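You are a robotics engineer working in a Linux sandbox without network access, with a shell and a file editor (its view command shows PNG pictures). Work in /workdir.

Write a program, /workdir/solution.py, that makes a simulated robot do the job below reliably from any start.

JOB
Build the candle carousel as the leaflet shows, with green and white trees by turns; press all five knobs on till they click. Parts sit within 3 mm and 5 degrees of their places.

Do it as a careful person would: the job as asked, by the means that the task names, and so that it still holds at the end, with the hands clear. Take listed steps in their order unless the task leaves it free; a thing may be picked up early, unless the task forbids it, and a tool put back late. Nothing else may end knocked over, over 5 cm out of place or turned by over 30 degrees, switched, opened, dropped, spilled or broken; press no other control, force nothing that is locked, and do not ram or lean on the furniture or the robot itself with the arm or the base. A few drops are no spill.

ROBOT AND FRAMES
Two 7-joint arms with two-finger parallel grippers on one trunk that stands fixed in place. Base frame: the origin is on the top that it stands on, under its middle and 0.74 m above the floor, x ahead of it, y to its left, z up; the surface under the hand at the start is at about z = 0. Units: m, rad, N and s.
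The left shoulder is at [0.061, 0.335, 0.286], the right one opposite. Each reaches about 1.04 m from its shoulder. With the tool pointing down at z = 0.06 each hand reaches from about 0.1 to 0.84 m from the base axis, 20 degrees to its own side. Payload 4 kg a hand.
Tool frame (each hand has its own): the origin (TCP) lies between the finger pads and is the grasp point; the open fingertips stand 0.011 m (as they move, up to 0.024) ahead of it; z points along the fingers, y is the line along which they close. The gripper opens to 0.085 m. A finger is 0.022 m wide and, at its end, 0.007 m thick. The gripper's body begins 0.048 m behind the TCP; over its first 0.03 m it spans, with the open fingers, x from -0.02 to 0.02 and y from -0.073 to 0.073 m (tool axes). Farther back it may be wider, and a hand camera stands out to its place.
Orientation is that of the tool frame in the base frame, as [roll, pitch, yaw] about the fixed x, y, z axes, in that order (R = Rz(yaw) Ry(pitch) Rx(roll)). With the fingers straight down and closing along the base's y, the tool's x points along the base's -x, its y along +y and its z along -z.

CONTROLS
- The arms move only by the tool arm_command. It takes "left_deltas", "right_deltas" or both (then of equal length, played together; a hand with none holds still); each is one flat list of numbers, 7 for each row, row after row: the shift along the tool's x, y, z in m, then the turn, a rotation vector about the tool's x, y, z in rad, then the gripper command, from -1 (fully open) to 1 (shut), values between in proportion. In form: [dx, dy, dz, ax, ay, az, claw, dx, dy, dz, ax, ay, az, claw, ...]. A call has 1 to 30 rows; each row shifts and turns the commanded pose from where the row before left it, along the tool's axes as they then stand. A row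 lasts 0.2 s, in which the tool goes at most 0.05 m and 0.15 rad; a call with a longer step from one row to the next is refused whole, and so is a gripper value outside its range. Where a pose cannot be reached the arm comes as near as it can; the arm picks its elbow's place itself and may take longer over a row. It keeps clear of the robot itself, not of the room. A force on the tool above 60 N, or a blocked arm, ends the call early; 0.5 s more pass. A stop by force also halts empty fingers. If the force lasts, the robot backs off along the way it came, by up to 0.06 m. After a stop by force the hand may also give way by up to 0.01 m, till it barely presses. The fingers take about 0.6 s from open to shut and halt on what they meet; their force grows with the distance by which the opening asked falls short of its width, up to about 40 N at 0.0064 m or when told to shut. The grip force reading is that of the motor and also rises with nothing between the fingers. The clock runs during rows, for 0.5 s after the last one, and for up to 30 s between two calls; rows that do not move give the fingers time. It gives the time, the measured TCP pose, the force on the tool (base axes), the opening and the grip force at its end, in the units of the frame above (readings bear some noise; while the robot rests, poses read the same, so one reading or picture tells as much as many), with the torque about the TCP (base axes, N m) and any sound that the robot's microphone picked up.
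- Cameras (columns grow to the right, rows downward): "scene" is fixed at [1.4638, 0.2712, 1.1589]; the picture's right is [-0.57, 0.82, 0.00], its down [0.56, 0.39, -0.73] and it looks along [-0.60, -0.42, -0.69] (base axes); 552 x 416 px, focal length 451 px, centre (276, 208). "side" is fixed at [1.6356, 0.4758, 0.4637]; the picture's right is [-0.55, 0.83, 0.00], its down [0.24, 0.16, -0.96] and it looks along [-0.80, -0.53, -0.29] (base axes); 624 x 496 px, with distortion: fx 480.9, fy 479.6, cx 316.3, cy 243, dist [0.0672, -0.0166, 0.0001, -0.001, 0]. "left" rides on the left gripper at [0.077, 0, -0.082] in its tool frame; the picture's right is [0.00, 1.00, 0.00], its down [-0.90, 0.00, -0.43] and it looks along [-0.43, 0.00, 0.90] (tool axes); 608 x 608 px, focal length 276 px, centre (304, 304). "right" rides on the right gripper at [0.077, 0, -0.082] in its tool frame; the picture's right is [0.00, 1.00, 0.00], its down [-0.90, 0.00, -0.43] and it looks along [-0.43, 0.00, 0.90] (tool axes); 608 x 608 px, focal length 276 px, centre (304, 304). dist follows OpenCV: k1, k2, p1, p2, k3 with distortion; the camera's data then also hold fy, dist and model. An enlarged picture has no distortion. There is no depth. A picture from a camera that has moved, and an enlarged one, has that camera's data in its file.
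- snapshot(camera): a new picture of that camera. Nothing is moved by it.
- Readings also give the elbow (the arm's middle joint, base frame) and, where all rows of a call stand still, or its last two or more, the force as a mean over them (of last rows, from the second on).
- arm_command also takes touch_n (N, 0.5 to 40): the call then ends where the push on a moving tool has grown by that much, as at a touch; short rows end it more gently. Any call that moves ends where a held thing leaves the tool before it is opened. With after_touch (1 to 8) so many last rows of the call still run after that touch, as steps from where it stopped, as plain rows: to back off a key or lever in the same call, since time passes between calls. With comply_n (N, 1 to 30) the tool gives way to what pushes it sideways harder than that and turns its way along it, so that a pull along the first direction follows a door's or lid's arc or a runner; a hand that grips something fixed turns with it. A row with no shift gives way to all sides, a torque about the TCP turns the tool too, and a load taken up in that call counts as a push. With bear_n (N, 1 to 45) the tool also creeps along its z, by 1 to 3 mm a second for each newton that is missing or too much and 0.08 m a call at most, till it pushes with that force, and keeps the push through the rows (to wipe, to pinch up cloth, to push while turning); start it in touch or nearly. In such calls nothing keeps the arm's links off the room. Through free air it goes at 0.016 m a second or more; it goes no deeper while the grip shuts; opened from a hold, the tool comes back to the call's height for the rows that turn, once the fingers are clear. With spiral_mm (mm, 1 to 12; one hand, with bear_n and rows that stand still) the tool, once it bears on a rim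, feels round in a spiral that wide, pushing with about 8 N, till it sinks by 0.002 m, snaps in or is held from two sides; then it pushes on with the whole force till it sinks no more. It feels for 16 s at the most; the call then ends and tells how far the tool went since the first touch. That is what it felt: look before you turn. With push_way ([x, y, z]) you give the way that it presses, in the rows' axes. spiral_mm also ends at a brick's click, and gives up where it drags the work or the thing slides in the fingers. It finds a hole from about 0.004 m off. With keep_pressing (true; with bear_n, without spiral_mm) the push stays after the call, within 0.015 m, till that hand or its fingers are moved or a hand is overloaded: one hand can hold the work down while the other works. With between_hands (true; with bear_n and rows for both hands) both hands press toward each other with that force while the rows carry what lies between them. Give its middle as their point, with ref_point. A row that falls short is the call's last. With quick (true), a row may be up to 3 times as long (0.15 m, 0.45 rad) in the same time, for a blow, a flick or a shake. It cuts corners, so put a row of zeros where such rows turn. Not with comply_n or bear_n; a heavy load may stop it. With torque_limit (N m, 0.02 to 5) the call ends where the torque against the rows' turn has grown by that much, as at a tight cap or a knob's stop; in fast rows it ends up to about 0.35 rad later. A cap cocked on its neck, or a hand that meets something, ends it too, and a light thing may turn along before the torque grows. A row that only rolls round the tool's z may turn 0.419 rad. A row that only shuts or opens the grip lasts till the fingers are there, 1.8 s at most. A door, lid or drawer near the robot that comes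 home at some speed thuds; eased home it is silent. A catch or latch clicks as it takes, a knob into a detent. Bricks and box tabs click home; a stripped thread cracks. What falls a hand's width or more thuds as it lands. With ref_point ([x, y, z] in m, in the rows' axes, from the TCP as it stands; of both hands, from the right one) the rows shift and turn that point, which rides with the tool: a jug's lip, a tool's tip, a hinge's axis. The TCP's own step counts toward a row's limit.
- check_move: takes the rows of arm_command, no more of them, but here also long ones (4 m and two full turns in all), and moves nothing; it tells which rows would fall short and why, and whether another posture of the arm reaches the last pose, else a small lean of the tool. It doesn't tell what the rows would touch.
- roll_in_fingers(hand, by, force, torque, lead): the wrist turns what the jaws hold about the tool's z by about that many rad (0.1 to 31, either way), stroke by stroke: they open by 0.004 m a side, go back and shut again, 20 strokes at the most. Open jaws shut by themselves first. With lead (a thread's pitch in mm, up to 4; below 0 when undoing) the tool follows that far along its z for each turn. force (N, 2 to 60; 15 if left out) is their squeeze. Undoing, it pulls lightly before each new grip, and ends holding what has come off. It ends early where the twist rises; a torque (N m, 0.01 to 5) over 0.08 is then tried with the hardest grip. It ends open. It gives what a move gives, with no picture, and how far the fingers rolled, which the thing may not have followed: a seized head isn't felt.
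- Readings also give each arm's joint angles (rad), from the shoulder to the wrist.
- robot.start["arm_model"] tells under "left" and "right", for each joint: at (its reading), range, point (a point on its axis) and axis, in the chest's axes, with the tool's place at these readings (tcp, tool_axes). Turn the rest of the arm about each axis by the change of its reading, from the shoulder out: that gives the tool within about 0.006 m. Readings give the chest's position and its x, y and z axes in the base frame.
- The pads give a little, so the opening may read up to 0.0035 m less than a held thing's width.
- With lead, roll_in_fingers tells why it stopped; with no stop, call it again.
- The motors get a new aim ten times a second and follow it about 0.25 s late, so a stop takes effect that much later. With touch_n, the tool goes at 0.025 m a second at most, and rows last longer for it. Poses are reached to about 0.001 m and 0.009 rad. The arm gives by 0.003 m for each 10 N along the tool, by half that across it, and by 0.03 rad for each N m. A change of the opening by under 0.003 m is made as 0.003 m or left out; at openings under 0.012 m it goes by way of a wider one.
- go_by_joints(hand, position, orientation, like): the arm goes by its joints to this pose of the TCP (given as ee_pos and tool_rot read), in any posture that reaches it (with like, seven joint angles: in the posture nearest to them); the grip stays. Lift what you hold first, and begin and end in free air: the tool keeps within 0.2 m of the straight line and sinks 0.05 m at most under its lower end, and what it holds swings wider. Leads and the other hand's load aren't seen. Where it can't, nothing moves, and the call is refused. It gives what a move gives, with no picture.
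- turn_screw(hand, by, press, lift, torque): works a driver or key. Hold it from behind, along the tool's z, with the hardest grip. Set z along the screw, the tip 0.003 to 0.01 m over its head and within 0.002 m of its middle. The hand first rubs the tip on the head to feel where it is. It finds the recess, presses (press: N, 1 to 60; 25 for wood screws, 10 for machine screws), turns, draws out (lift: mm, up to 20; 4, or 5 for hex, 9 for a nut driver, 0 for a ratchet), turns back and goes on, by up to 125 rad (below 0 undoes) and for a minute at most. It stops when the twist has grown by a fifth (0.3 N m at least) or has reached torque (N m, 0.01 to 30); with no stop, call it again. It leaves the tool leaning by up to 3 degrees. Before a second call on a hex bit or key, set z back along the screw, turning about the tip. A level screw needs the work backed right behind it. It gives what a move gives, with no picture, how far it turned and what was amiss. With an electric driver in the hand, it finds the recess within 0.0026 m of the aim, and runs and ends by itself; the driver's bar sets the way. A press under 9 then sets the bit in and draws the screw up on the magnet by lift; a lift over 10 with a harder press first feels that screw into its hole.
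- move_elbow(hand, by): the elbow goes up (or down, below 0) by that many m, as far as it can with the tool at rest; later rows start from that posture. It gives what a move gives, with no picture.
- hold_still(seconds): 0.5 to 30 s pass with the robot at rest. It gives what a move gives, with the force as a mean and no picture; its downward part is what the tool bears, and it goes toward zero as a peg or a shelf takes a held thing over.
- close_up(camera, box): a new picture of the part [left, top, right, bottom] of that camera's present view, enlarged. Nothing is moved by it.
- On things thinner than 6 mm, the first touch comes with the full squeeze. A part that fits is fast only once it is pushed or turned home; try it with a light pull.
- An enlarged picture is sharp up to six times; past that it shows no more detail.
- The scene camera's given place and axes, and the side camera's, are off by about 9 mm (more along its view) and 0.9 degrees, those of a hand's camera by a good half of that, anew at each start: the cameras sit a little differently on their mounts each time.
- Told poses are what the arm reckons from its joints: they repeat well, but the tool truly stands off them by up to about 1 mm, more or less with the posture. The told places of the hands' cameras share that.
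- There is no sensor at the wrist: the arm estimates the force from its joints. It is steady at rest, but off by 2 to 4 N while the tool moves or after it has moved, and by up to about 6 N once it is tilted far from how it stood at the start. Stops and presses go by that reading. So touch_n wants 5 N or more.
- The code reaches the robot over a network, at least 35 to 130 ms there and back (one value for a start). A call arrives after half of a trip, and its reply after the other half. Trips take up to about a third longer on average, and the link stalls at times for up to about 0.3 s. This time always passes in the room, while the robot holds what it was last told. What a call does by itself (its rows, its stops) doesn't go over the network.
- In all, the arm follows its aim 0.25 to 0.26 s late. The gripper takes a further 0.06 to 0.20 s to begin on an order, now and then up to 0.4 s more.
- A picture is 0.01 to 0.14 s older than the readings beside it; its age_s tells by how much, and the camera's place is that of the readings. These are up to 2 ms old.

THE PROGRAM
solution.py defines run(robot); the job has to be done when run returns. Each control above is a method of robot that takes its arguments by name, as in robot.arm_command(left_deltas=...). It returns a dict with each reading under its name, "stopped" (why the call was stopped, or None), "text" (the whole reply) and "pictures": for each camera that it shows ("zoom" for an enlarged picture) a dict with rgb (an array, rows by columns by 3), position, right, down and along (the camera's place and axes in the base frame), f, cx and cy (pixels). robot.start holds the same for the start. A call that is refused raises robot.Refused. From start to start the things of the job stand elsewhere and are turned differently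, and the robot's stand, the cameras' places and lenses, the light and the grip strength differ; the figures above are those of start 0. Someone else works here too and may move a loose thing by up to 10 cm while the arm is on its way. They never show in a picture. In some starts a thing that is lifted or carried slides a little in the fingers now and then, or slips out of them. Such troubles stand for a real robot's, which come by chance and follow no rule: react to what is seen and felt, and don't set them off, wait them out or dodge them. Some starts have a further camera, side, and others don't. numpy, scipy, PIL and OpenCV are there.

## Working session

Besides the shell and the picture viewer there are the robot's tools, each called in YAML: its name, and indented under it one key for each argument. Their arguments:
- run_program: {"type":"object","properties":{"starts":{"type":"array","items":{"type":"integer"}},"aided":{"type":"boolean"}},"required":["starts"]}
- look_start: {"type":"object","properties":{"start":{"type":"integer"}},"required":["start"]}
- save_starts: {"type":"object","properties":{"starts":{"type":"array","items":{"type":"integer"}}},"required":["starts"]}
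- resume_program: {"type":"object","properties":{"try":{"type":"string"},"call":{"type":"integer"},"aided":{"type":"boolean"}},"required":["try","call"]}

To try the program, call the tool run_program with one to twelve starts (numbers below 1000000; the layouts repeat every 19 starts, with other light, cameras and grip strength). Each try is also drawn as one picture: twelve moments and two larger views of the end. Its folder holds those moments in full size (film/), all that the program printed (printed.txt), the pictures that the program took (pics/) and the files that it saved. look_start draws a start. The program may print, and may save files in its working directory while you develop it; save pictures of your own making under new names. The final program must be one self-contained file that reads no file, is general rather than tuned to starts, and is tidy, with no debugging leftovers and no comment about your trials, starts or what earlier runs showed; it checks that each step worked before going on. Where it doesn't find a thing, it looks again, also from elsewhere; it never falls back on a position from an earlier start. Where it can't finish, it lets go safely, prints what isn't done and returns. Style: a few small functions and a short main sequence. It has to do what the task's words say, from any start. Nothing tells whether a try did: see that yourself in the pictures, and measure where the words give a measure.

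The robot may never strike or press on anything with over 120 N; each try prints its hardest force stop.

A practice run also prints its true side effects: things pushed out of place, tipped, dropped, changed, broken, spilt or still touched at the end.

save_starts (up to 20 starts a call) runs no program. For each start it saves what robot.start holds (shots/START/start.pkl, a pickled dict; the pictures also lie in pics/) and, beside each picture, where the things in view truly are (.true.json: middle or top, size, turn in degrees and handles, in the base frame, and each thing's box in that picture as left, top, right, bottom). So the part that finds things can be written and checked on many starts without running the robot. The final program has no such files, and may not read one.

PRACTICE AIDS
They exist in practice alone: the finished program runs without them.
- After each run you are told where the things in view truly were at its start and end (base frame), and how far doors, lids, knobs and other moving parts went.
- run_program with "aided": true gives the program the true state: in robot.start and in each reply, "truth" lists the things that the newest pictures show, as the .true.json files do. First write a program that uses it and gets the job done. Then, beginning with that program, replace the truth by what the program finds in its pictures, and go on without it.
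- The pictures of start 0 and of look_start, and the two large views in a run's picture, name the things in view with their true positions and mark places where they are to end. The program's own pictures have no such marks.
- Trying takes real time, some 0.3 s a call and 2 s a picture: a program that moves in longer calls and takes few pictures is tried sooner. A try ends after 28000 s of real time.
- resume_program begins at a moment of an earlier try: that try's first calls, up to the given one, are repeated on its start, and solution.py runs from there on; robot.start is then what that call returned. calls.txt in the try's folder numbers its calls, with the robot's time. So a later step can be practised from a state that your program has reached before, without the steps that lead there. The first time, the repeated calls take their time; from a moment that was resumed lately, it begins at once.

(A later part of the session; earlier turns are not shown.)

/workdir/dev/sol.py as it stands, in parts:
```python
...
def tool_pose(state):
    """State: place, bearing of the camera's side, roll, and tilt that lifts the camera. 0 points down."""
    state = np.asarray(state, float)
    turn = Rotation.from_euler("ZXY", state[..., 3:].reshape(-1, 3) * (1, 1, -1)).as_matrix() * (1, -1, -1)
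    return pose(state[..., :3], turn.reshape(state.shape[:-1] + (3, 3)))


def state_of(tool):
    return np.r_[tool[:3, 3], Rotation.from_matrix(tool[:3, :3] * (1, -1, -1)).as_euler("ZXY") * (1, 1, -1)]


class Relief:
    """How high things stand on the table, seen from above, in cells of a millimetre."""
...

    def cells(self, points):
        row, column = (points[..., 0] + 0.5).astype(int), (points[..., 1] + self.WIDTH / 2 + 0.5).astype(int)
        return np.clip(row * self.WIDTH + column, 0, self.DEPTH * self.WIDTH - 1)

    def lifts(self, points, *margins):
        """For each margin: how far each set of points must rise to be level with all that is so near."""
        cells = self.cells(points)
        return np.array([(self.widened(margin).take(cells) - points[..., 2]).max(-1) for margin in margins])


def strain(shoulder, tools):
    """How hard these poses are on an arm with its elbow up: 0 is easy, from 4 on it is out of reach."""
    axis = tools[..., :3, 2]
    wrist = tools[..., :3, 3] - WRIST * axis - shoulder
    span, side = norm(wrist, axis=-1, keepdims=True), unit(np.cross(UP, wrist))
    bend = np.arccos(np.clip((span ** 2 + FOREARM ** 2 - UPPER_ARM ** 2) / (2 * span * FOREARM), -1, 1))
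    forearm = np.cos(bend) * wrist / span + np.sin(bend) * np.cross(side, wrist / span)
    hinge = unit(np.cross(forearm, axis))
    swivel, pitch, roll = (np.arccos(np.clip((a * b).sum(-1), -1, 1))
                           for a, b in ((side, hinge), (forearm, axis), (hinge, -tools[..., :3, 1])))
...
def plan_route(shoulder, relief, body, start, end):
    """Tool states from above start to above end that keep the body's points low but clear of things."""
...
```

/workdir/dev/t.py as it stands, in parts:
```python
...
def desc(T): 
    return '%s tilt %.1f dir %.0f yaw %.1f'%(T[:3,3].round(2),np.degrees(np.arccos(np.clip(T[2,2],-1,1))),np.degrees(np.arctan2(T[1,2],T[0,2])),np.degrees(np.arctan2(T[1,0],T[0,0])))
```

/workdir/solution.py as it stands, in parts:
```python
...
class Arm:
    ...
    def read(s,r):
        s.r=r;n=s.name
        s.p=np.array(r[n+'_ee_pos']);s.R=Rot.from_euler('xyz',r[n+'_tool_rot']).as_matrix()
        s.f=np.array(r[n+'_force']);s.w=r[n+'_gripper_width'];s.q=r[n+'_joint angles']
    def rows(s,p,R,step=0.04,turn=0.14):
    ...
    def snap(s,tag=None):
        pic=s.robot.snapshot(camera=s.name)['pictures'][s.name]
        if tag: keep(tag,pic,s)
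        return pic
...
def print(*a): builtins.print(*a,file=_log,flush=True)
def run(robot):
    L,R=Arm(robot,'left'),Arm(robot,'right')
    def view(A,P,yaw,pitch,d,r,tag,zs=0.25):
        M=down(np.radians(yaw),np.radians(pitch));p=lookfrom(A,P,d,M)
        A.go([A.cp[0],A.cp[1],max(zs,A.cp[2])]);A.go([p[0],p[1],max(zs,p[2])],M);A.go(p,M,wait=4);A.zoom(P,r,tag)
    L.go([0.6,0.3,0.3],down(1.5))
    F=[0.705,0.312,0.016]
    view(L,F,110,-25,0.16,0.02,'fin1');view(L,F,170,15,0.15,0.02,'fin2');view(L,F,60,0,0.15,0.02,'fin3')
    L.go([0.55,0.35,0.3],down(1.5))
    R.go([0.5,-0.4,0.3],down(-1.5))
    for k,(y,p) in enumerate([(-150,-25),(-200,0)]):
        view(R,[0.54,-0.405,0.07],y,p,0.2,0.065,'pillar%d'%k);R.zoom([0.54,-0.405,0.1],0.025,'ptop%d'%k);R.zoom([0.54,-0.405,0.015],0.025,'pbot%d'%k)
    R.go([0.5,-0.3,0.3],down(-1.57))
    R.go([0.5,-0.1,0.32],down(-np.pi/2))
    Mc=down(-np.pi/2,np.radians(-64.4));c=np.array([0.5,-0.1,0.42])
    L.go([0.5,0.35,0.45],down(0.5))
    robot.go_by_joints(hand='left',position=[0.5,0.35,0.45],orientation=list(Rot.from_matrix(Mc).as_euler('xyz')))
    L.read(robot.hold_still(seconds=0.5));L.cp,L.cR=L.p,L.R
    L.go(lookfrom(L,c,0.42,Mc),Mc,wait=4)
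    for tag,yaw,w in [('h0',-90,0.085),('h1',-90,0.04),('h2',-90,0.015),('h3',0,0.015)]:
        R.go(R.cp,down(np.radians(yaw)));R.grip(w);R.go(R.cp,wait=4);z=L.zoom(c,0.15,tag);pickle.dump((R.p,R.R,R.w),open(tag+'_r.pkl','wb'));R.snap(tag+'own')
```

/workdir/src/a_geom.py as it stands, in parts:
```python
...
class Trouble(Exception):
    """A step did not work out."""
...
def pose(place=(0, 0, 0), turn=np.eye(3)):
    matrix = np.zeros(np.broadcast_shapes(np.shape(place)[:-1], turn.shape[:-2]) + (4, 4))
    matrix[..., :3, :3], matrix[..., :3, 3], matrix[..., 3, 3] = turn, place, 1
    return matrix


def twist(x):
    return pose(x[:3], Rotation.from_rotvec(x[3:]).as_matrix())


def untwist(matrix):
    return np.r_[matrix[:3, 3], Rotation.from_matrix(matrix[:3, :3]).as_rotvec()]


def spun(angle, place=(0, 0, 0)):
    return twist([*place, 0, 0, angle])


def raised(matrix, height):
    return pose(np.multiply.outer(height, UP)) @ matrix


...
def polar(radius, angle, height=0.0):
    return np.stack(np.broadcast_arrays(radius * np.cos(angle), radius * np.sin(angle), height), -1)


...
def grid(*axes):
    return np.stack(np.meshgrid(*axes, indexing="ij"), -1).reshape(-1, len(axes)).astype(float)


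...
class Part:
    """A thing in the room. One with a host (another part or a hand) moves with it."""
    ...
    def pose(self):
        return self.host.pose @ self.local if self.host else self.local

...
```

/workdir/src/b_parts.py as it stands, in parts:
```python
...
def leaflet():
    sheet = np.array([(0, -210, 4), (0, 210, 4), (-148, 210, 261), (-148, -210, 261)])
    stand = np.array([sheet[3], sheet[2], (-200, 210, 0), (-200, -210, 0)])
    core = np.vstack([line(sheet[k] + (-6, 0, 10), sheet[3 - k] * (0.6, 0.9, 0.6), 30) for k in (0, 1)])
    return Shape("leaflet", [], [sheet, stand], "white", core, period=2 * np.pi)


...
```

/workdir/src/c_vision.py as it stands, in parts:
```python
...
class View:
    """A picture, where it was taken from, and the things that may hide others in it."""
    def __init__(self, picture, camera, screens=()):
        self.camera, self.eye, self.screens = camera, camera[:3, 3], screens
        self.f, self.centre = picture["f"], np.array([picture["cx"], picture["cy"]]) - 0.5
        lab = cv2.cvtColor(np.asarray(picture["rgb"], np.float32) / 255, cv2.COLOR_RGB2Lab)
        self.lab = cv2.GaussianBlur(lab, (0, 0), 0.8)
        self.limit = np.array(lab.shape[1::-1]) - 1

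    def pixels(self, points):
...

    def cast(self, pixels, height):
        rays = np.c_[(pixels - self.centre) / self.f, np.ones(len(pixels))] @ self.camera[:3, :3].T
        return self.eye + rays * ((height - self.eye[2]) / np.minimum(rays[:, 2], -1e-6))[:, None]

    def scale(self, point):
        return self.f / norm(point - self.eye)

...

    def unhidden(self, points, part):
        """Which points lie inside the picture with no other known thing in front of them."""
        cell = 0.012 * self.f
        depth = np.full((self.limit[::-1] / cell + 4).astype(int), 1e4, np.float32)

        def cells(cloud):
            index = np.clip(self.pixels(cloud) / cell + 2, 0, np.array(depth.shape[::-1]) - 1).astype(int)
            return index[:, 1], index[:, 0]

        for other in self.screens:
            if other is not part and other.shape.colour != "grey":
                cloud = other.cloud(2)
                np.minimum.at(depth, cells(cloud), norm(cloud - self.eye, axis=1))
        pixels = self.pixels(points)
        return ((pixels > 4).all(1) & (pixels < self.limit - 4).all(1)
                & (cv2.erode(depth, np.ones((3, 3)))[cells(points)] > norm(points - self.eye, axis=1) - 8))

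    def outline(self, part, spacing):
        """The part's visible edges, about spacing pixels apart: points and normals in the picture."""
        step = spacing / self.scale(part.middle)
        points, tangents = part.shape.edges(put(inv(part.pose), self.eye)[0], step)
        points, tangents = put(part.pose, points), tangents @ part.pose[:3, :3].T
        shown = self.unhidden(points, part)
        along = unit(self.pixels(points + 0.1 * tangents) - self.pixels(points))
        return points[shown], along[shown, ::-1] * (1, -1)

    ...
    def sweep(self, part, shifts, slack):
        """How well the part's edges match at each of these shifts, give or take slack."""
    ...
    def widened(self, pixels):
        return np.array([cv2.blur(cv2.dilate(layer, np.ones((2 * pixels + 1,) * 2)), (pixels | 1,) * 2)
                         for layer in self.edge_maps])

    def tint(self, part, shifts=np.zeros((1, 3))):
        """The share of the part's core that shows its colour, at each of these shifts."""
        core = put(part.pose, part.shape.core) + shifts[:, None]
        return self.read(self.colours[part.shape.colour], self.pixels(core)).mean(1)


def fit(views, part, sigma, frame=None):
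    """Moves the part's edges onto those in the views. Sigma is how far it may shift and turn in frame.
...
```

```bash
cd /workdir/src && python3 - <<'E'
s=open('c_vision.py').read()
a=s.index('    def cast(');b=s.index('    def scale(')
s=s[:a]+s[b:]
a=s.index('    def unhidden(');b=s.index('    def outline(')
s=s[:a]+'''    def cells(self, points):
        index = (np.clip(self.pixels(points), -self.cell, self.limit + self.cell) / self.cell + 1).astype(int)
        return index[:, 1], index[:, 0]

    @functools.lru_cache(8)
    def depths(self, without):
        """A coarse map of how near the known things come, leaving one out."""
        depth = np.full((self.limit[::-1] / self.cell + 3).astype(int), 1e4, np.float32)
        for other, cloud in self.screens.items():
            if other is not without:
                np.minimum.at(depth, self.cells(cloud), norm(cloud - self.eye, axis=1))
        return cv2.erode(depth, np.ones((3, 3)))

    def unhidden(self, points, part):
        pixels = self.pixels(points)
        depth = self.depths(part if part in self.screens else None)[self.cells(points)]
        return ((pixels > 4) & (pixels < self.limit - 4)).all(1) & (depth > norm(points - self.eye, axis=1) - 8)

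'''+s[b:]
s=s.replace('''        self.camera, self.eye, self.screens = camera, camera[:3, 3], screens
''','''        self.camera, self.eye = camera, camera[:3, 3]
        self.screens = {part: part.cloud(2) for part in screens if part.shape.colour != "grey"}
''').replace('''        self.limit = np.array(lab.shape[1::-1]) - 1
''','''        self.limit, self.cell = np.array(lab.shape[1::-1]) - 1, 0.012 * self.f
''')
s+='''def locate(view, part, reach, sigma, frame=None):
    """Looks for the part within reach of where it is thought to be, along the frame's x and y, and fits it."""
    frame = pose(part.middle) if frame is None else frame
    step = max(reach / 12, 0.7)
    shifts = grid(*[np.arange(-reach, reach + 0.1, step)] * 2) @ frame[:3, :2].T
    scores = view.sweep(part, shifts, step / 2) * (1 - 0.1 * (norm(shifts, axis=1) / reach) ** 2)
    part.pose = pose(shifts[scores.argmax()]) @ part.pose
    return fit([view], part, sigma, pose(shifts[scores.argmax()]) @ frame)[0]


def looseness(part):
    """How far a part that rests on something level may be off from where it is thought to be."""
    tilt = 0.002 if part.pose[2, 2] > 0.99 else 0.05
    return 3, 3, 0.5, tilt, tilt, 0.1


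def resting_poses(shape, tilt, step):
    """Poses of a shape that rests at the origin with this tilt, turned all round."""
    rest = twist([0, 0, 0, 0, np.radians(tilt), 0])
    rest = pose(-put(rest, shape.middle)[0] * (1, 1, 0) - put(rest, shape.cloud(2))[:, 2].min() * UP) @ rest
    period = 2 * np.pi if tilt else shape.period
    count = max(int(np.ceil(period / min(3 * step / shape.size, 0.27))), 1)
    return [spun(period * k / count) @ rest for k in range(count)]


def search(view, shape, tilts, spots, step):
    """The best match for the shape standing or lying on one of the spots, and how good it is."""
    guesses = []
    for rest in (rest for tilt in tilts for rest in resting_poses(shape, tilt, step)):
        likely = spots[view.tint(Part(shape, rest), spots) > 0.7]
        _, patch = np.unique(likely[:, :2] // (30 + 1.5 * shape.size), axis=0, return_inverse=True)
        for members in (likely[patch == k] for k in np.unique(patch)):
            middle = members.mean(0)
            scores = view.sweep(Part(shape, pose(middle) @ rest), members - middle, step / 2)
            guesses.append((scores.max(), pose(members[scores.argmax()]) @ rest))
    best = 0.0, None
    for _, place in sorted(guesses, key=lambda guess: -guess[0])[:6]:
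        part = Part(shape, place)
        match = fit([view], part, looseness(part))[0] * view.tint(part)[0]
        best = max(best, (match, part), key=lambda pair: pair[0])
    return best


'''
open('c_vision.py','w').write(s)
E
cat > e_arm.py <<'E'
# ---------------------------------------------------------------- one arm

def camera_pose(picture):
    axes = np.column_stack([picture["right"], picture["down"], picture["along"]])
    return pose(np.multiply(picture["position"], 1000), Rotation.from_matrix(axes).as_matrix())


class Arm:
    """Moves one hand, keeps its latest readings and takes pictures with its camera."""

    def __init__(self, robot, name):
        self.robot, self.name, self.side = robot, name, 1 if name == "left" else -1
        self.read(robot.start)
        self.aim, self.claw, self.load = self.pose, -1.0, None
        self.hand = Part(hand(85), self.pose, self)
        self.lens = robot.start["pictures"][name]
        self.mount = inv(self.pose) @ camera_pose(self.lens)
        self.shoulder = 1000 * np.add(robot.start["chest position"], robot.start["arm_model"][name]["point"][1])

    def read(self, reply):
        self.pose = pose(np.multiply(reply[self.name + "_ee_pos"], 1000),
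                         Rotation.from_euler("xyz", reply[self.name + "_tool_rot"]).as_matrix())
        self.opening = 1000 * reply[self.name + "_gripper_width"]
        self.force = np.array(reply[self.name + "_force"])
        return reply

    def bearing(self, point):
        return np.arctan2(point[1] - self.shoulder[1], point[0] - self.shoulder[0])

    def send(self, moves, **options):
        """Plays these steps of the tool; tells whether they all ran."""
        rows = [float(value) for move in moves for value in (*move[:3] / 1000, *move[3:], self.claw)]
        self.reply = self.read(self.robot.arm_command(**{self.name + "_deltas": rows}, **options))
        for move in moves:
            self.aim = self.aim @ twist(move)
        if self.reply["stopped"] or norm(self.aim[:3, 3] - self.pose[:3, 3]) > 12:
            self.aim = self.pose
            return False
        return True

    def move(self, *poses, step=25.0, pause=3, **options):
        """Goes straight from pose to pose and rests for some rows; tells whether it got there."""
        moves, here = [], self.aim
        for there in poses:
            way = untwist(inv(here) @ there)
            count = int(max(norm(way[:3]) / step, norm(way[3:]) / 0.13) + 1)
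            between = [twist(way * k / count) for k in range(count + 1)]
            moves += [untwist(inv(a) @ b) for a, b in itertools.pairwise(between)]
            here = there
        moves += [np.zeros(6)] * pause
        return all(self.send(moves[k:k + 30], **options) for k in range(0, len(moves), 30))

    def grip(self, opening):
        self.claw = float(np.clip(1 - opening / 42.5, -1, 1))
        self.send([np.zeros(6)])
        self.hand.shape = hand(round(self.opening))

    def unfold(self, tool):
        """Goes by the joints to a pose, in the posture with the elbow up."""
        like = [self.bearing(tool[:3, 3]), 0.5, 0, 1.4, 0, 1.2, 0]
        self.read(self.robot.go_by_joints(
            hand=self.name, position=(tool[:3, 3] / 1000).tolist(), like=[float(q) for q in like],
            orientation=Rotation.from_matrix(tool[:3, :3]).as_euler("xyz").tolist()))
        self.aim = self.pose

    def picture(self, point=None, radius=None):
        """A picture of all that the camera sees, or of what is within radius of a point."""
        if point is None:
            return self.read(self.robot.snapshot(camera=self.name))["pictures"][self.name]
        local = put(inv(self.pose @ self.mount), point)[0]
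        size, depth = np.array(self.lens["rgb"].shape[1::-1]), max(local[2], 1)
        half = np.clip(self.lens["f"] * radius / depth, size.min() / 12, size.min() / 2)
        middle = np.clip(self.lens["f"] * local[:2] / depth + (self.lens["cx"], self.lens["cy"]), half, size - half)
        corners = [int(value) for value in (*middle - half, *middle + half)]
        return self.read(self.robot.close_up(camera=self.name, box=corners))["pictures"]["zoom"]

    def viewpoint(self, point, distance, turn, tilt, slant=0.0):
        """A tool pose with the camera at a distance from the point, slant away from right above it."""
        bearing = self.bearing(point) + turn
        tool = tool_pose([0, 0, 0, bearing, 0, tilt])
        eye = point + distance * polar(np.sin(slant), bearing, np.cos(slant))
        return pose(eye - (tool @ self.mount)[:3, 3]) @ tool


E
cat > f_bench.py <<'E'
# ---------------------------------------------------------------- the workplace

KIT = {LARGE_TRAY: {TURNTABLE: 1, ROOF: 1, FAN: 1, TOP_KNOB: 1},
       SMALL_TRAY: {CANDLE: 4, GREEN_TREE: 2, WHITE_TREE: 2, PILLAR: 4, KNOB: 4}}
GOOD_MATCH = 0.25


class Bench:
    """Both arms and what is known of the things on the table."""

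    def __init__(self, robot):
        self.left, self.right = self.arms = Arm(robot, "left"), Arm(robot, "right")
        self.parts = []

    def all(self, shape):
        return [part for part in self.parts if part.shape is shape]

    def relief(self, *without):
        return Relief(part for part in self.parts if part not in without and part.host not in self.arms)

    def view(self, arm, point=None, radius=None):
        picture = arm.picture(point, radius)
        return View(picture, arm.pose @ arm.mount, self.parts + [arm.hand])

    def travel(self, arm, tool):
        """Takes the hand and its load over everything to a pose."""
        for _ in range(4):
            body = np.vstack([put(part.local, part.shape.cloud(10)) for part in (arm.hand, arm.load) if part])
            route = plan_route(arm.shoulder, self.relief(), body, arm.aim, tool)
            if arm.move(route[0], pause=0) and arm.move(*route[1:], pause=0) and arm.move(tool):
                return
        raise Trouble(f"the {arm.name} hand cannot get where it should")

    def park(self, arm):
        place = arm.shoulder + (400, 110 * arm.side, 40)
        self.travel(arm, tool_pose([*place, arm.bearing(place), 0, 0]))

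    def spots(self, centre, reach, step):
        """Places about the centre where something could rest."""
        spots = grid(*[np.arange(-reach, reach, step)] * 2, [0]) + centre * (1, 1, 0)
        relief = self.relief()
        spots[:, 2] = relief.widened(1).take(relief.cells(spots))
        return spots[spots[:, 2] < 7]

    def find_furniture(self):
        """Finds the base, the trays and the leaflet."""
        for arm, x, y in ((self.right, 560, -220), (self.left, 560, 260), (self.right, 620, -60)):
            missing = [shape for shape in (SMALL_TRAY, LARGE_TRAY, BASE, LEAFLET) if not self.all(shape)]
            if missing:
                arm.move(arm.viewpoint(np.array([x, y, 0]), 440, -1.2 * arm.side, 0.35))
                view = self.view(arm)
            for shape in missing:
                match, part = search(view, shape, [0], self.spots(view.eye, 330, 5) * (1, 1, 0), 5)
                if match > GOOD_MATCH:
                    self.parts.append(part)

    def survey(self, arm, tray, turn=0.0):
        self.travel(arm, arm.viewpoint(tray.middle, 330, turn, 0.15))
        view = self.view(arm, tray.middle, 190)
        locate(view, tray, 12, looseness(tray))
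        for shape, count in KIT[tray.shape].items():
            while len(self.all(shape)) < count:
                match, part = search(view, shape, (0, *shape.lies), self.spots(tray.middle, 140, 2), 2)
                if match < GOOD_MATCH:
                    break
                self.parts.append(part)

    def calibrate(self, arm, base):
        """Finds how the hand's camera really sits, from views of the base."""
        sights = []
        for aside, distance, turn, tilt in ((0, 190, 0, 0), (0, 190, 1.3, 0), (0, 190, -1.3, 0),
                                            (80, 290, -0.6, 0.45), (-80, 290, 0.6, 0.45), (0, 230, 0, 0.6)):
            point = base.middle + polar(aside, arm.bearing(base.middle) + turn + QUARTER)
            self.travel(arm, arm.viewpoint(point, distance, turn, tilt, 0.45 - tilt))
            view, seen = self.view(arm, base.middle, 115), Part(BASE, base.pose)
            view.screens.pop(base)
            locate(view, seen, 18, (3, 3, 5, 0.01, 0.01, 0.03))
            match, firmness = fit([view], seen, (20, 20, 20, 0.1, 0.1, 0.1), seen.pose)
            if match > GOOD_MATCH:
                spread = inv(firmness) + np.diag(np.square([0.3, 0.3, 0.3, 0.0015, 0.0015, 0.0015]))
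                sights.append((view.camera, seen.pose, np.linalg.cholesky(inv(spread)).T))
        if len(sights) < 4:
            raise Trouble(f"the {arm.name} camera does not see the base well enough")
        guess = pose(base.pose[:3, 3] * (1, 1, 0)) @ spun(np.arctan2(base.pose[1, 0], base.pose[0, 0]))

        def misfit(x):
            errors = [weight @ untwist(inv(seen) @ camera @ inv(twist(x[:6])) @ inv(camera) @ guess @ twist(x[6:]))
                      for camera, seen, weight in sights]
            return np.concatenate(errors + [x / (6, 6, 6, 0.012, 0.012, 0.012, 20, 20, 0.5, 0.001, 0.001, 0.1)])

        x = least_squares(misfit, np.zeros(12), loss="soft_l1", f_scale=2).x
        arm.mount, base.pose = arm.mount @ twist(x[:6]), guess @ twist(x[6:] * (1, 1, 1, 0, 0, 1))


def run(robot):
    bench = Bench(robot)
    for arm in bench.arms:
        arm.move(raised(arm.aim, max(370 - arm.aim[2, 3], 0)))
    for arm in bench.arms:
        place = np.array([480, 300 * arm.side, 380])
        arm.unfold(tool_pose([*place, arm.bearing(place), 0, 0]))
    bench.find_furniture()
    base = bench.all(BASE)[0]
    for arm, tray in ((bench.right, SMALL_TRAY), (bench.left, LARGE_TRAY)):
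        bench.survey(arm, bench.all(tray)[0])
        bench.park(arm)
    for arm, tray in ((bench.right, SMALL_TRAY), (bench.left, LARGE_TRAY)):
        bench.calibrate(arm, base)
        bench.parts = [p for p in bench.parts if p.shape not in KIT[tray]]
        bench.survey(arm, bench.all(tray)[0])
        bench.park(arm)
E
cat > /workdir/dev/debug.py <<'E'


# ======== development hooks (not part of the final file)
import pickle as _pk, time as _tm, traceback as _tb, sys as _sys
_log = open('log.txt', 'w'); _n = [0]; _t0 = _tm.time(); _last = {}
def note(*a): print(*a, file=_log, flush=True)
def _d(T): return '%s tilt %.1f dir %.0f yaw %.1f' % (T[:3, 3].round(1).tolist(), np.degrees(np.arccos(np.clip(T[2, 2], -1, 1))), np.degrees(np.arctan2(T[1, 2], T[0, 2])), np.degrees(np.arctan2(T[1, 0], T[0, 0])))
def _s(T): x = state_of(T); return '%s %s' % (x[:3].round(1).tolist(), np.degrees(x[3:]).round(1).tolist())
_view = Bench.view
def _v(self, arm, *a, **k):
    keep = {}; pic0 = arm.picture
    def pic(*a, **k): keep['p'] = pic0(*a, **k); return keep['p']
    arm.picture = pic
    try: v = _view(self, arm, *a, **k)
    finally: del arm.picture
    _n[0] += 1; v.tag = 'v%03d' % _n[0]; p = keep['p']
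    cv2.imwrite(v.tag + '.jpg', p['rgb'][:, :, ::-1], [cv2.IMWRITE_JPEG_QUALITY, 97, cv2.IMWRITE_JPEG_SAMPLING_FACTOR, cv2.IMWRITE_JPEG_SAMPLING_FACTOR_444])
    v.info = dict(pic={k: x for k, x in p.items() if k != 'rgb'}, camera=v.camera, tool=arm.pose, opening=arm.opening, arm=arm.name, parts=[(q.shape.name, q.pose, q.host in self.arms) for q in self.parts], fits=[], truth=_last.get('truth'))
    _pk.dump(v.info, open(v.tag + '.pkl', 'wb')); note(v.tag, arm.name, 'by', _sys._getframe(1).f_code.co_name, 'zoom %.1f' % (p['f'] / 275.8), 'real %.0f' % (_tm.time() - _t0))
    return v
Bench.view = _v
def _truth(part):
    best = None
    for t in _last.get('truth') or []:
        if part.shape.name.split()[-1] in t['name']:
            e = part.middle - np.array(t['centre']) * 1e3
            if best is None or norm(e) < norm(best[0]): best = e, t
    return '' if best is None else 'TRUE err %s tilt %s yaw %s' % (best[0].round(1).tolist(), best[1]['tilt'], best[1]['yaw'])
def _rec(view, part, before, m, what):
    view.info['fits'].append((part.shape.name, before, part.pose, m)); _pk.dump(view.info, open(view.tag + '.pkl', 'wb'))
    note('   ', what, view.tag, part.shape.name, 'm %.2f tint %.2f' % (m, view.tint(part)[0]), _d(part.pose), 'moved', (part.pose[:3, 3] - before[:3, 3]).round(1).tolist(), _truth(part))
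_locate = locate
def locate(view, part, *a, **k):
    before = part.pose.copy(); m = _locate(view, part, *a, **k); _rec(view, part, before, m, 'locate'); return m
_search = search
def search(view, shape, *a, **k):
    t = _tm.time(); m, part = _search(view, shape, *a, **k)
    if part: _rec(view, part, part.pose, m, 'search %.1fs' % (_tm.time() - t))
    else: note('    search', shape.name, 'nothing')
    return m, part
_read = Arm.read
def _r(self, reply):
    if reply.get('truth'): _last['truth'] = reply['truth']
    return _read(self, reply)
Arm.read = _r
_send = Arm.send
def _sd(self, moves, **o):
    aim = self.aim
    for m in moves: aim = aim @ twist(m)
    ok = _send(self, moves, **o); r = self.reply
    std = ('stopped', 'text', 't', 'pictures', 'truth', 'chest position', 'chest axes')
    extra = {k: v for k, v in r.items() if k not in std and not k.startswith(('left_', 'right_'))}
    note(' ', self.name[0], 't%.0f' % r['t'], len(moves), o or '', _s(self.pose), 'err', (self.pose[:3, 3] - aim[:3, 3]).round(1).tolist(), 'F', r[self.name + '_force'], 'w %.1f' % self.opening, 'q', np.round(r[self.name + '_joint angles'], 1).tolist(), r['stopped'] or '', extra or '', '' if ok else 'TEXT ' + repr(r['text'][:400]), 'by', _sys._getframe(3 if _sys._getframe(1).f_code.co_name == '<genexpr>' else 2).f_code.co_name)
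    return ok
Arm.send = _sd
_cal = Bench.calibrate
def _c(self, arm, base):
    m = arm.mount; _cal(self, arm, base); note('CAL', arm.name, (untwist(inv(m) @ arm.mount) * [1, 1, 1, 1e3, 1e3, 1e3]).round(1).tolist(), _d(base.pose), _truth(base))
Bench.calibrate = _c
_run = run
def run(robot):
    try: _run(robot)
    except Exception: note(_tb.format_exc()); print(_tb.format_exc()[-300:])
    note('real', _tm.time() - _t0)
E
cat > /workdir/mk.sh <<'E'
#!/bin/bash
cd /workdir; cat src/[a-z]_*.py > clean.py; if [ "$1" = final ]; then cp clean.py solution.py; else cat clean.py dev/debug.py $1 > solution.py; fi; python3 -m py_compile solution.py; wc -l clean.py
E
chmod +x /workdir/mk.sh; /workdir/mk.sh
```

```text
787 clean.py
```

run_program:
  starts: [9]
  aided: true

```text
start 9: the program ran to its end; ended at 23 s after 6 calls; force stops 0; side effects: none; picture: runs/010_start9/film.png
truly, at the start (base frame, m): carousel base middle [0.59, 0.013, 0.017], turned 96.0 degrees; carousel turntable middle [0.545, 0.223, 0.084], turned 0.0 degrees; wooden tree middle [0.607, -0.355, 0.033], turned 0.0 degrees; carousel pillar middle [0.54, -0.355, 0.063], turned 0.0 degrees; carousel candle middle [0.74, -0.355, 0.015], turned 0.0 degrees; wooden tree middle [0.596, -0.234, 0.033], turned -38.0 degrees; carousel pillar middle [0.54, -0.288, 0.063], turned 0.0 degrees; carousel candle middle [0.74, -0.288, 0.015], turned 0.0 degrees; wooden tree middle [0.607, -0.288, 0.033], turned 0.0 degrees; carousel pillar middle [0.54, -0.222, 0.063], turned 0.0 degrees; carousel candle middle [0.74, -0.222, 0.015], turned 0.0 degrees; wooden tree middle [0.607, -0.155, 0.033], turned 0.0 degrees; carousel pillar middle [0.54, -0.155, 0.063], turned 0.0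 degrees; carousel candle middle [0.74, -0.155, 0.015], turned 0.0 degrees; carousel roof middle [0.554, 0.377, 0.016], turned 90.0 degrees; carousel fan middle [0.69, 0.26, 0.018], turned 0.0 degrees
truly, at the end (base frame, m): carousel base middle [0.59, 0.013, 0.017], turned 96.0 degrees; carousel turntable middle [0.545, 0.223, 0.084], turned 0.0 degrees; wooden tree middle [0.607, -0.355, 0.033], turned 0.0 degrees; carousel pillar middle [0.54, -0.355, 0.063], turned 0.0 degrees; carousel candle middle [0.74, -0.355, 0.015], turned 0.0 degrees; wooden tree middle [0.596, -0.234, 0.033], turned -38.0 degrees; carousel pillar middle [0.54, -0.288, 0.063], turned 0.0 degrees; carousel candle middle [0.74, -0.288, 0.015], turned 0.0 degrees; wooden tree middle [0.607, -0.288, 0.033], turned 0.0 degrees; carousel pillar middle [0.54, -0.222, 0.063], turned 0.0 degrees; carousel candle middle [0.74, -0.222, 0.015], turned 0.0 degrees; wooden tree middle [0.607, -0.155, 0.033], turned 0.0 degrees; carousel pillar middle [0.54, -0.155, 0.063], turned 0.0 degrees; carousel candle middle [0.74, -0.155, 0.015], turned 0.0 degrees; carousel roof middle [0.554, 0.377, 0.016], turned 90.0 degrees; carousel fan middle [0.69, 0.26, 0.018], turned 0.0 degrees
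^^^^^^^^^^^^^^^^^^^^^^^^^^^^^^^^^^
  File "solution.py", line 831, in _r
    return _read(self, reply)
  File "solution.py", line 613, in read
    self.pose = pose(np.multiply(reply[self.name + "_ee_pos"], 1000),
                                 ~~~~~^^^^^^^^^^^^^^^^^^^^^^^
KeyError: 'right_ee_pos'
```

```bash
cd /workdir && sed -i 's/self.read(self.robot.snapshot(camera=self.name))\["pictures"\]/self.robot.snapshot(camera=self.name)["pictures"]/; s/self.read(self.robot.close_up(camera=self.name, box=corners))\["pictures"\]/self.robot.close_up(camera=self.name, box=corners)["pictures"]/' src/e_arm.py && python3 - <<'E'
s=open('/workdir/dev/debug.py').read()
s=s.replace('''def run(robot):
    try''','''def run(robot):
    for name in ('snapshot', 'close_up'):
        def wrap(f):
            def g(**k):
                r = f(**k)
                if r.get('truth'): _last['truth'] = r['truth']
                return r
            return g
        try: setattr(robot, name, wrap(getattr(robot, name)))
        except Exception as e: note('nowrap', e)
    try''')
open('/workdir/dev/debug.py','w').write(s)
E
./mk.sh; cat runs/010_start9/log.txt | head; cat runs/010_start9/calls.txt | cut -c1-200
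```

```text
787 clean.py
  l t2 9  [454.1, 72.2, 369.7] [180.0, 0.0, -0.0] err [-0.3, 0.1, -0.3] F [1.1, 1.2, -0.7] w 85.1 q [0.3, 0.4, -0.4, 1.2, 0.2, 1.6, 2.4]  {"left joints allow a turn about the tool's z of": [0.698, -6.283]}  by run
  r t4 5  [366.7, -278.7, 369.7] [179.9, -0.0, -0.1] err [0.0, -0.3, -0.3] F [1.1, -1.6, 0.2] w 85.1 q [2.0, -0.5, 1.2, 1.7, 0.5, 1.6, 2.3]  {"right joints allow a turn about the tool's z of": [5.934, -1.222]}  by run
  r t23 14  [552.5, -262.7, 346.3] [80.9, -0.1, 20.2] err [-0.4, 0.2, 0.3] F [0.0, 0.2, 1.6] w 85.1 q [-0.2, 0.4, -0.2, 1.3, -0.3, 1.4, 1.5]  {"right joints allow a turn about the tool's z of": [4.887, -2.618]}  by find_furniture
Traceback (most recent call last):
  File "solution.py", line 849, in run
    try: _run(robot)
         ~~~~^^^^^^^
  File "solution.py", line 778, in run
    bench.find_furniture()
    ~~~~~~~~~~~~~~~~~~~~^^
1 2.5 s arm_command
2 4.1 s arm_command
3 11.9 s go_by_joints
4 19.3 s go_by_joints
5 22.8 s arm_command
6 22.9 s snapshot
```

run_program:
  starts: [9]
  aided: true

```text
start 9: the program ran to its end; ended at 38 s after 10 calls; force stops 0; side effects: none; picture: runs/011_start9/film.png
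truly, at the start (base frame, m): carousel base middle [0.59, 0.013, 0.017], turned 96.0 degrees; carousel turntable middle [0.545, 0.223, 0.084], turned 0.0 degrees; wooden tree middle [0.607, -0.355, 0.033], turned 0.0 degrees; carousel pillar middle [0.54, -0.355, 0.063], turned 0.0 degrees; carousel candle middle [0.74, -0.355, 0.015], turned 0.0 degrees; wooden tree middle [0.596, -0.234, 0.033], turned -38.0 degrees; carousel pillar middle [0.54, -0.288, 0.063], turned 0.0 degrees; carousel candle middle [0.74, -0.288, 0.015], turned 0.0 degrees; wooden tree middle [0.607, -0.288, 0.033], turned 0.0 degrees; carousel pillar middle [0.54, -0.222, 0.063], turned 0.0 degrees; carousel candle middle [0.74, -0.222, 0.015], turned 0.0 degrees; wooden tree middle [0.607, -0.155, 0.033], turned 0.0 degrees; carousel pillar middle [0.54, -0.155, 0.063], turned 0.0 degrees; carousel candle middle [0.74, -0.155, 0.015], turned 0.0 degrees; carousel roof middle [0.554, 0.377, 0.016], turned 90.0 degrees; carousel fan middle [0.69, 0.26, 0.018], turned 0.0 degrees
truly, at the end (base frame, m): carousel base middle [0.59, 0.013, 0.017], turned 96.0 degrees; carousel turntable middle [0.545, 0.223, 0.084], turned 0.0 degrees; wooden tree middle [0.607, -0.355, 0.033], turned 0.0 degrees; carousel pillar middle [0.54, -0.355, 0.063], turned 0.0 degrees; carousel candle middle [0.74, -0.355, 0.015], turned 0.0 degrees; wooden tree middle [0.596, -0.234, 0.033], turned -38.0 degrees; carousel pillar middle [0.54, -0.288, 0.063], turned 0.0 degrees; carousel candle middle [0.74, -0.288, 0.015], turned 0.0 degrees; wooden tree middle [0.607, -0.288, 0.033], turned 0.0 degrees; carousel pillar middle [0.54, -0.222, 0.063], turned 0.0 degrees; carousel candle middle [0.74, -0.222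, 0.015], turned 0.0 degrees; wooden tree middle [0.607, -0.155, 0.033], turned 0.0 degrees; carousel pillar middle [0.54, -0.155, 0.063], turned 0.0 degrees; carousel candle middle [0.74, -0.155, 0.015], turned 0.0 degrees; carousel roof middle [0.554, 0.377, 0.016], turned 90.0 degrees; carousel fan middle [0.69, 0.26, 0.018], turned 0.0 degrees
Traceback (most recent call last):
  File "solution.py", line 858, in run
    try: _run(robot)
         ~~~~^^^^^^^
  File "solution.py", line 781, in run
    bench.survey(arm, bench.all(tray)[0])
                      ~~~~~~~~~~~~~~~^^^
IndexError: list index out of range
```

```bash
cd /workdir; cut -c1-230 runs/011_start9/log.txt | grep -v "^  [lr] t"
```

```text
v001 right by find_furniture zoom 1.0 real 17
    search 0.9s v001 small tray m 0.06 tint 0.75 [354.9, -545.1, -6.0] tilt 0.0 dir 28 yaw 9.8 moved [0.0, 0.0, 0.0] 
    search 0.8s v001 large tray m 0.05 tint 0.81 [599.2, -465.3, -6.0] tilt 0.0 dir 103 yaw 28.3 moved [0.0, 0.0, 0.0] 
    search 2.4s v001 base m 0.25 tint 1.00 [593.6, 1.8, -0.0] tilt 0.0 dir 97 yaw 6.2 moved [0.0, 0.0, 0.0] TRUE err [3.6, -11.2, -0.0] tilt 0 yaw 96.0
    search 2.7s v001 leaflet m 0.34 tint 0.93 [424.7, -24.6, -0.0] tilt 0.0 dir -155 yaw -3.1 moved [0.0, 0.0, 0.0] 
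v002 left by find_furniture zoom 1.0 real 32
    search 0.8s v002 small tray m 0.17 tint 0.69 [627.8, 299.6, -6.0] tilt 0.0 dir 13 yaw -0.5 moved [0.0, 0.0, 0.0] 
    search 0.5s v002 large tray m 0.26 tint 0.81 [640.0, 307.9, -5.8] tilt 0.0 dir -161 yaw -0.2 moved [0.0, 0.0, 0.0] 
v003 right by find_furniture zoom 1.0 real 36
    search 0.7s v003 small tray m 0.04 tint 0.66 [549.2, -315.1, -6.0] tilt 0.0 dir -27 yaw 44.7 moved [0.0, 0.0, 0.0] 
Traceback (most recent call last):
  File "solution.py", line 858, in run
    try: _run(robot)
         ~~~~^^^^^^^
  File "solution.py", line 781, in run
    bench.survey(arm, bench.all(tray)[0])
                      ~~~~~~~~~~~~~~~^^^
IndexError: list index out of range

real 37.159478187561035
```

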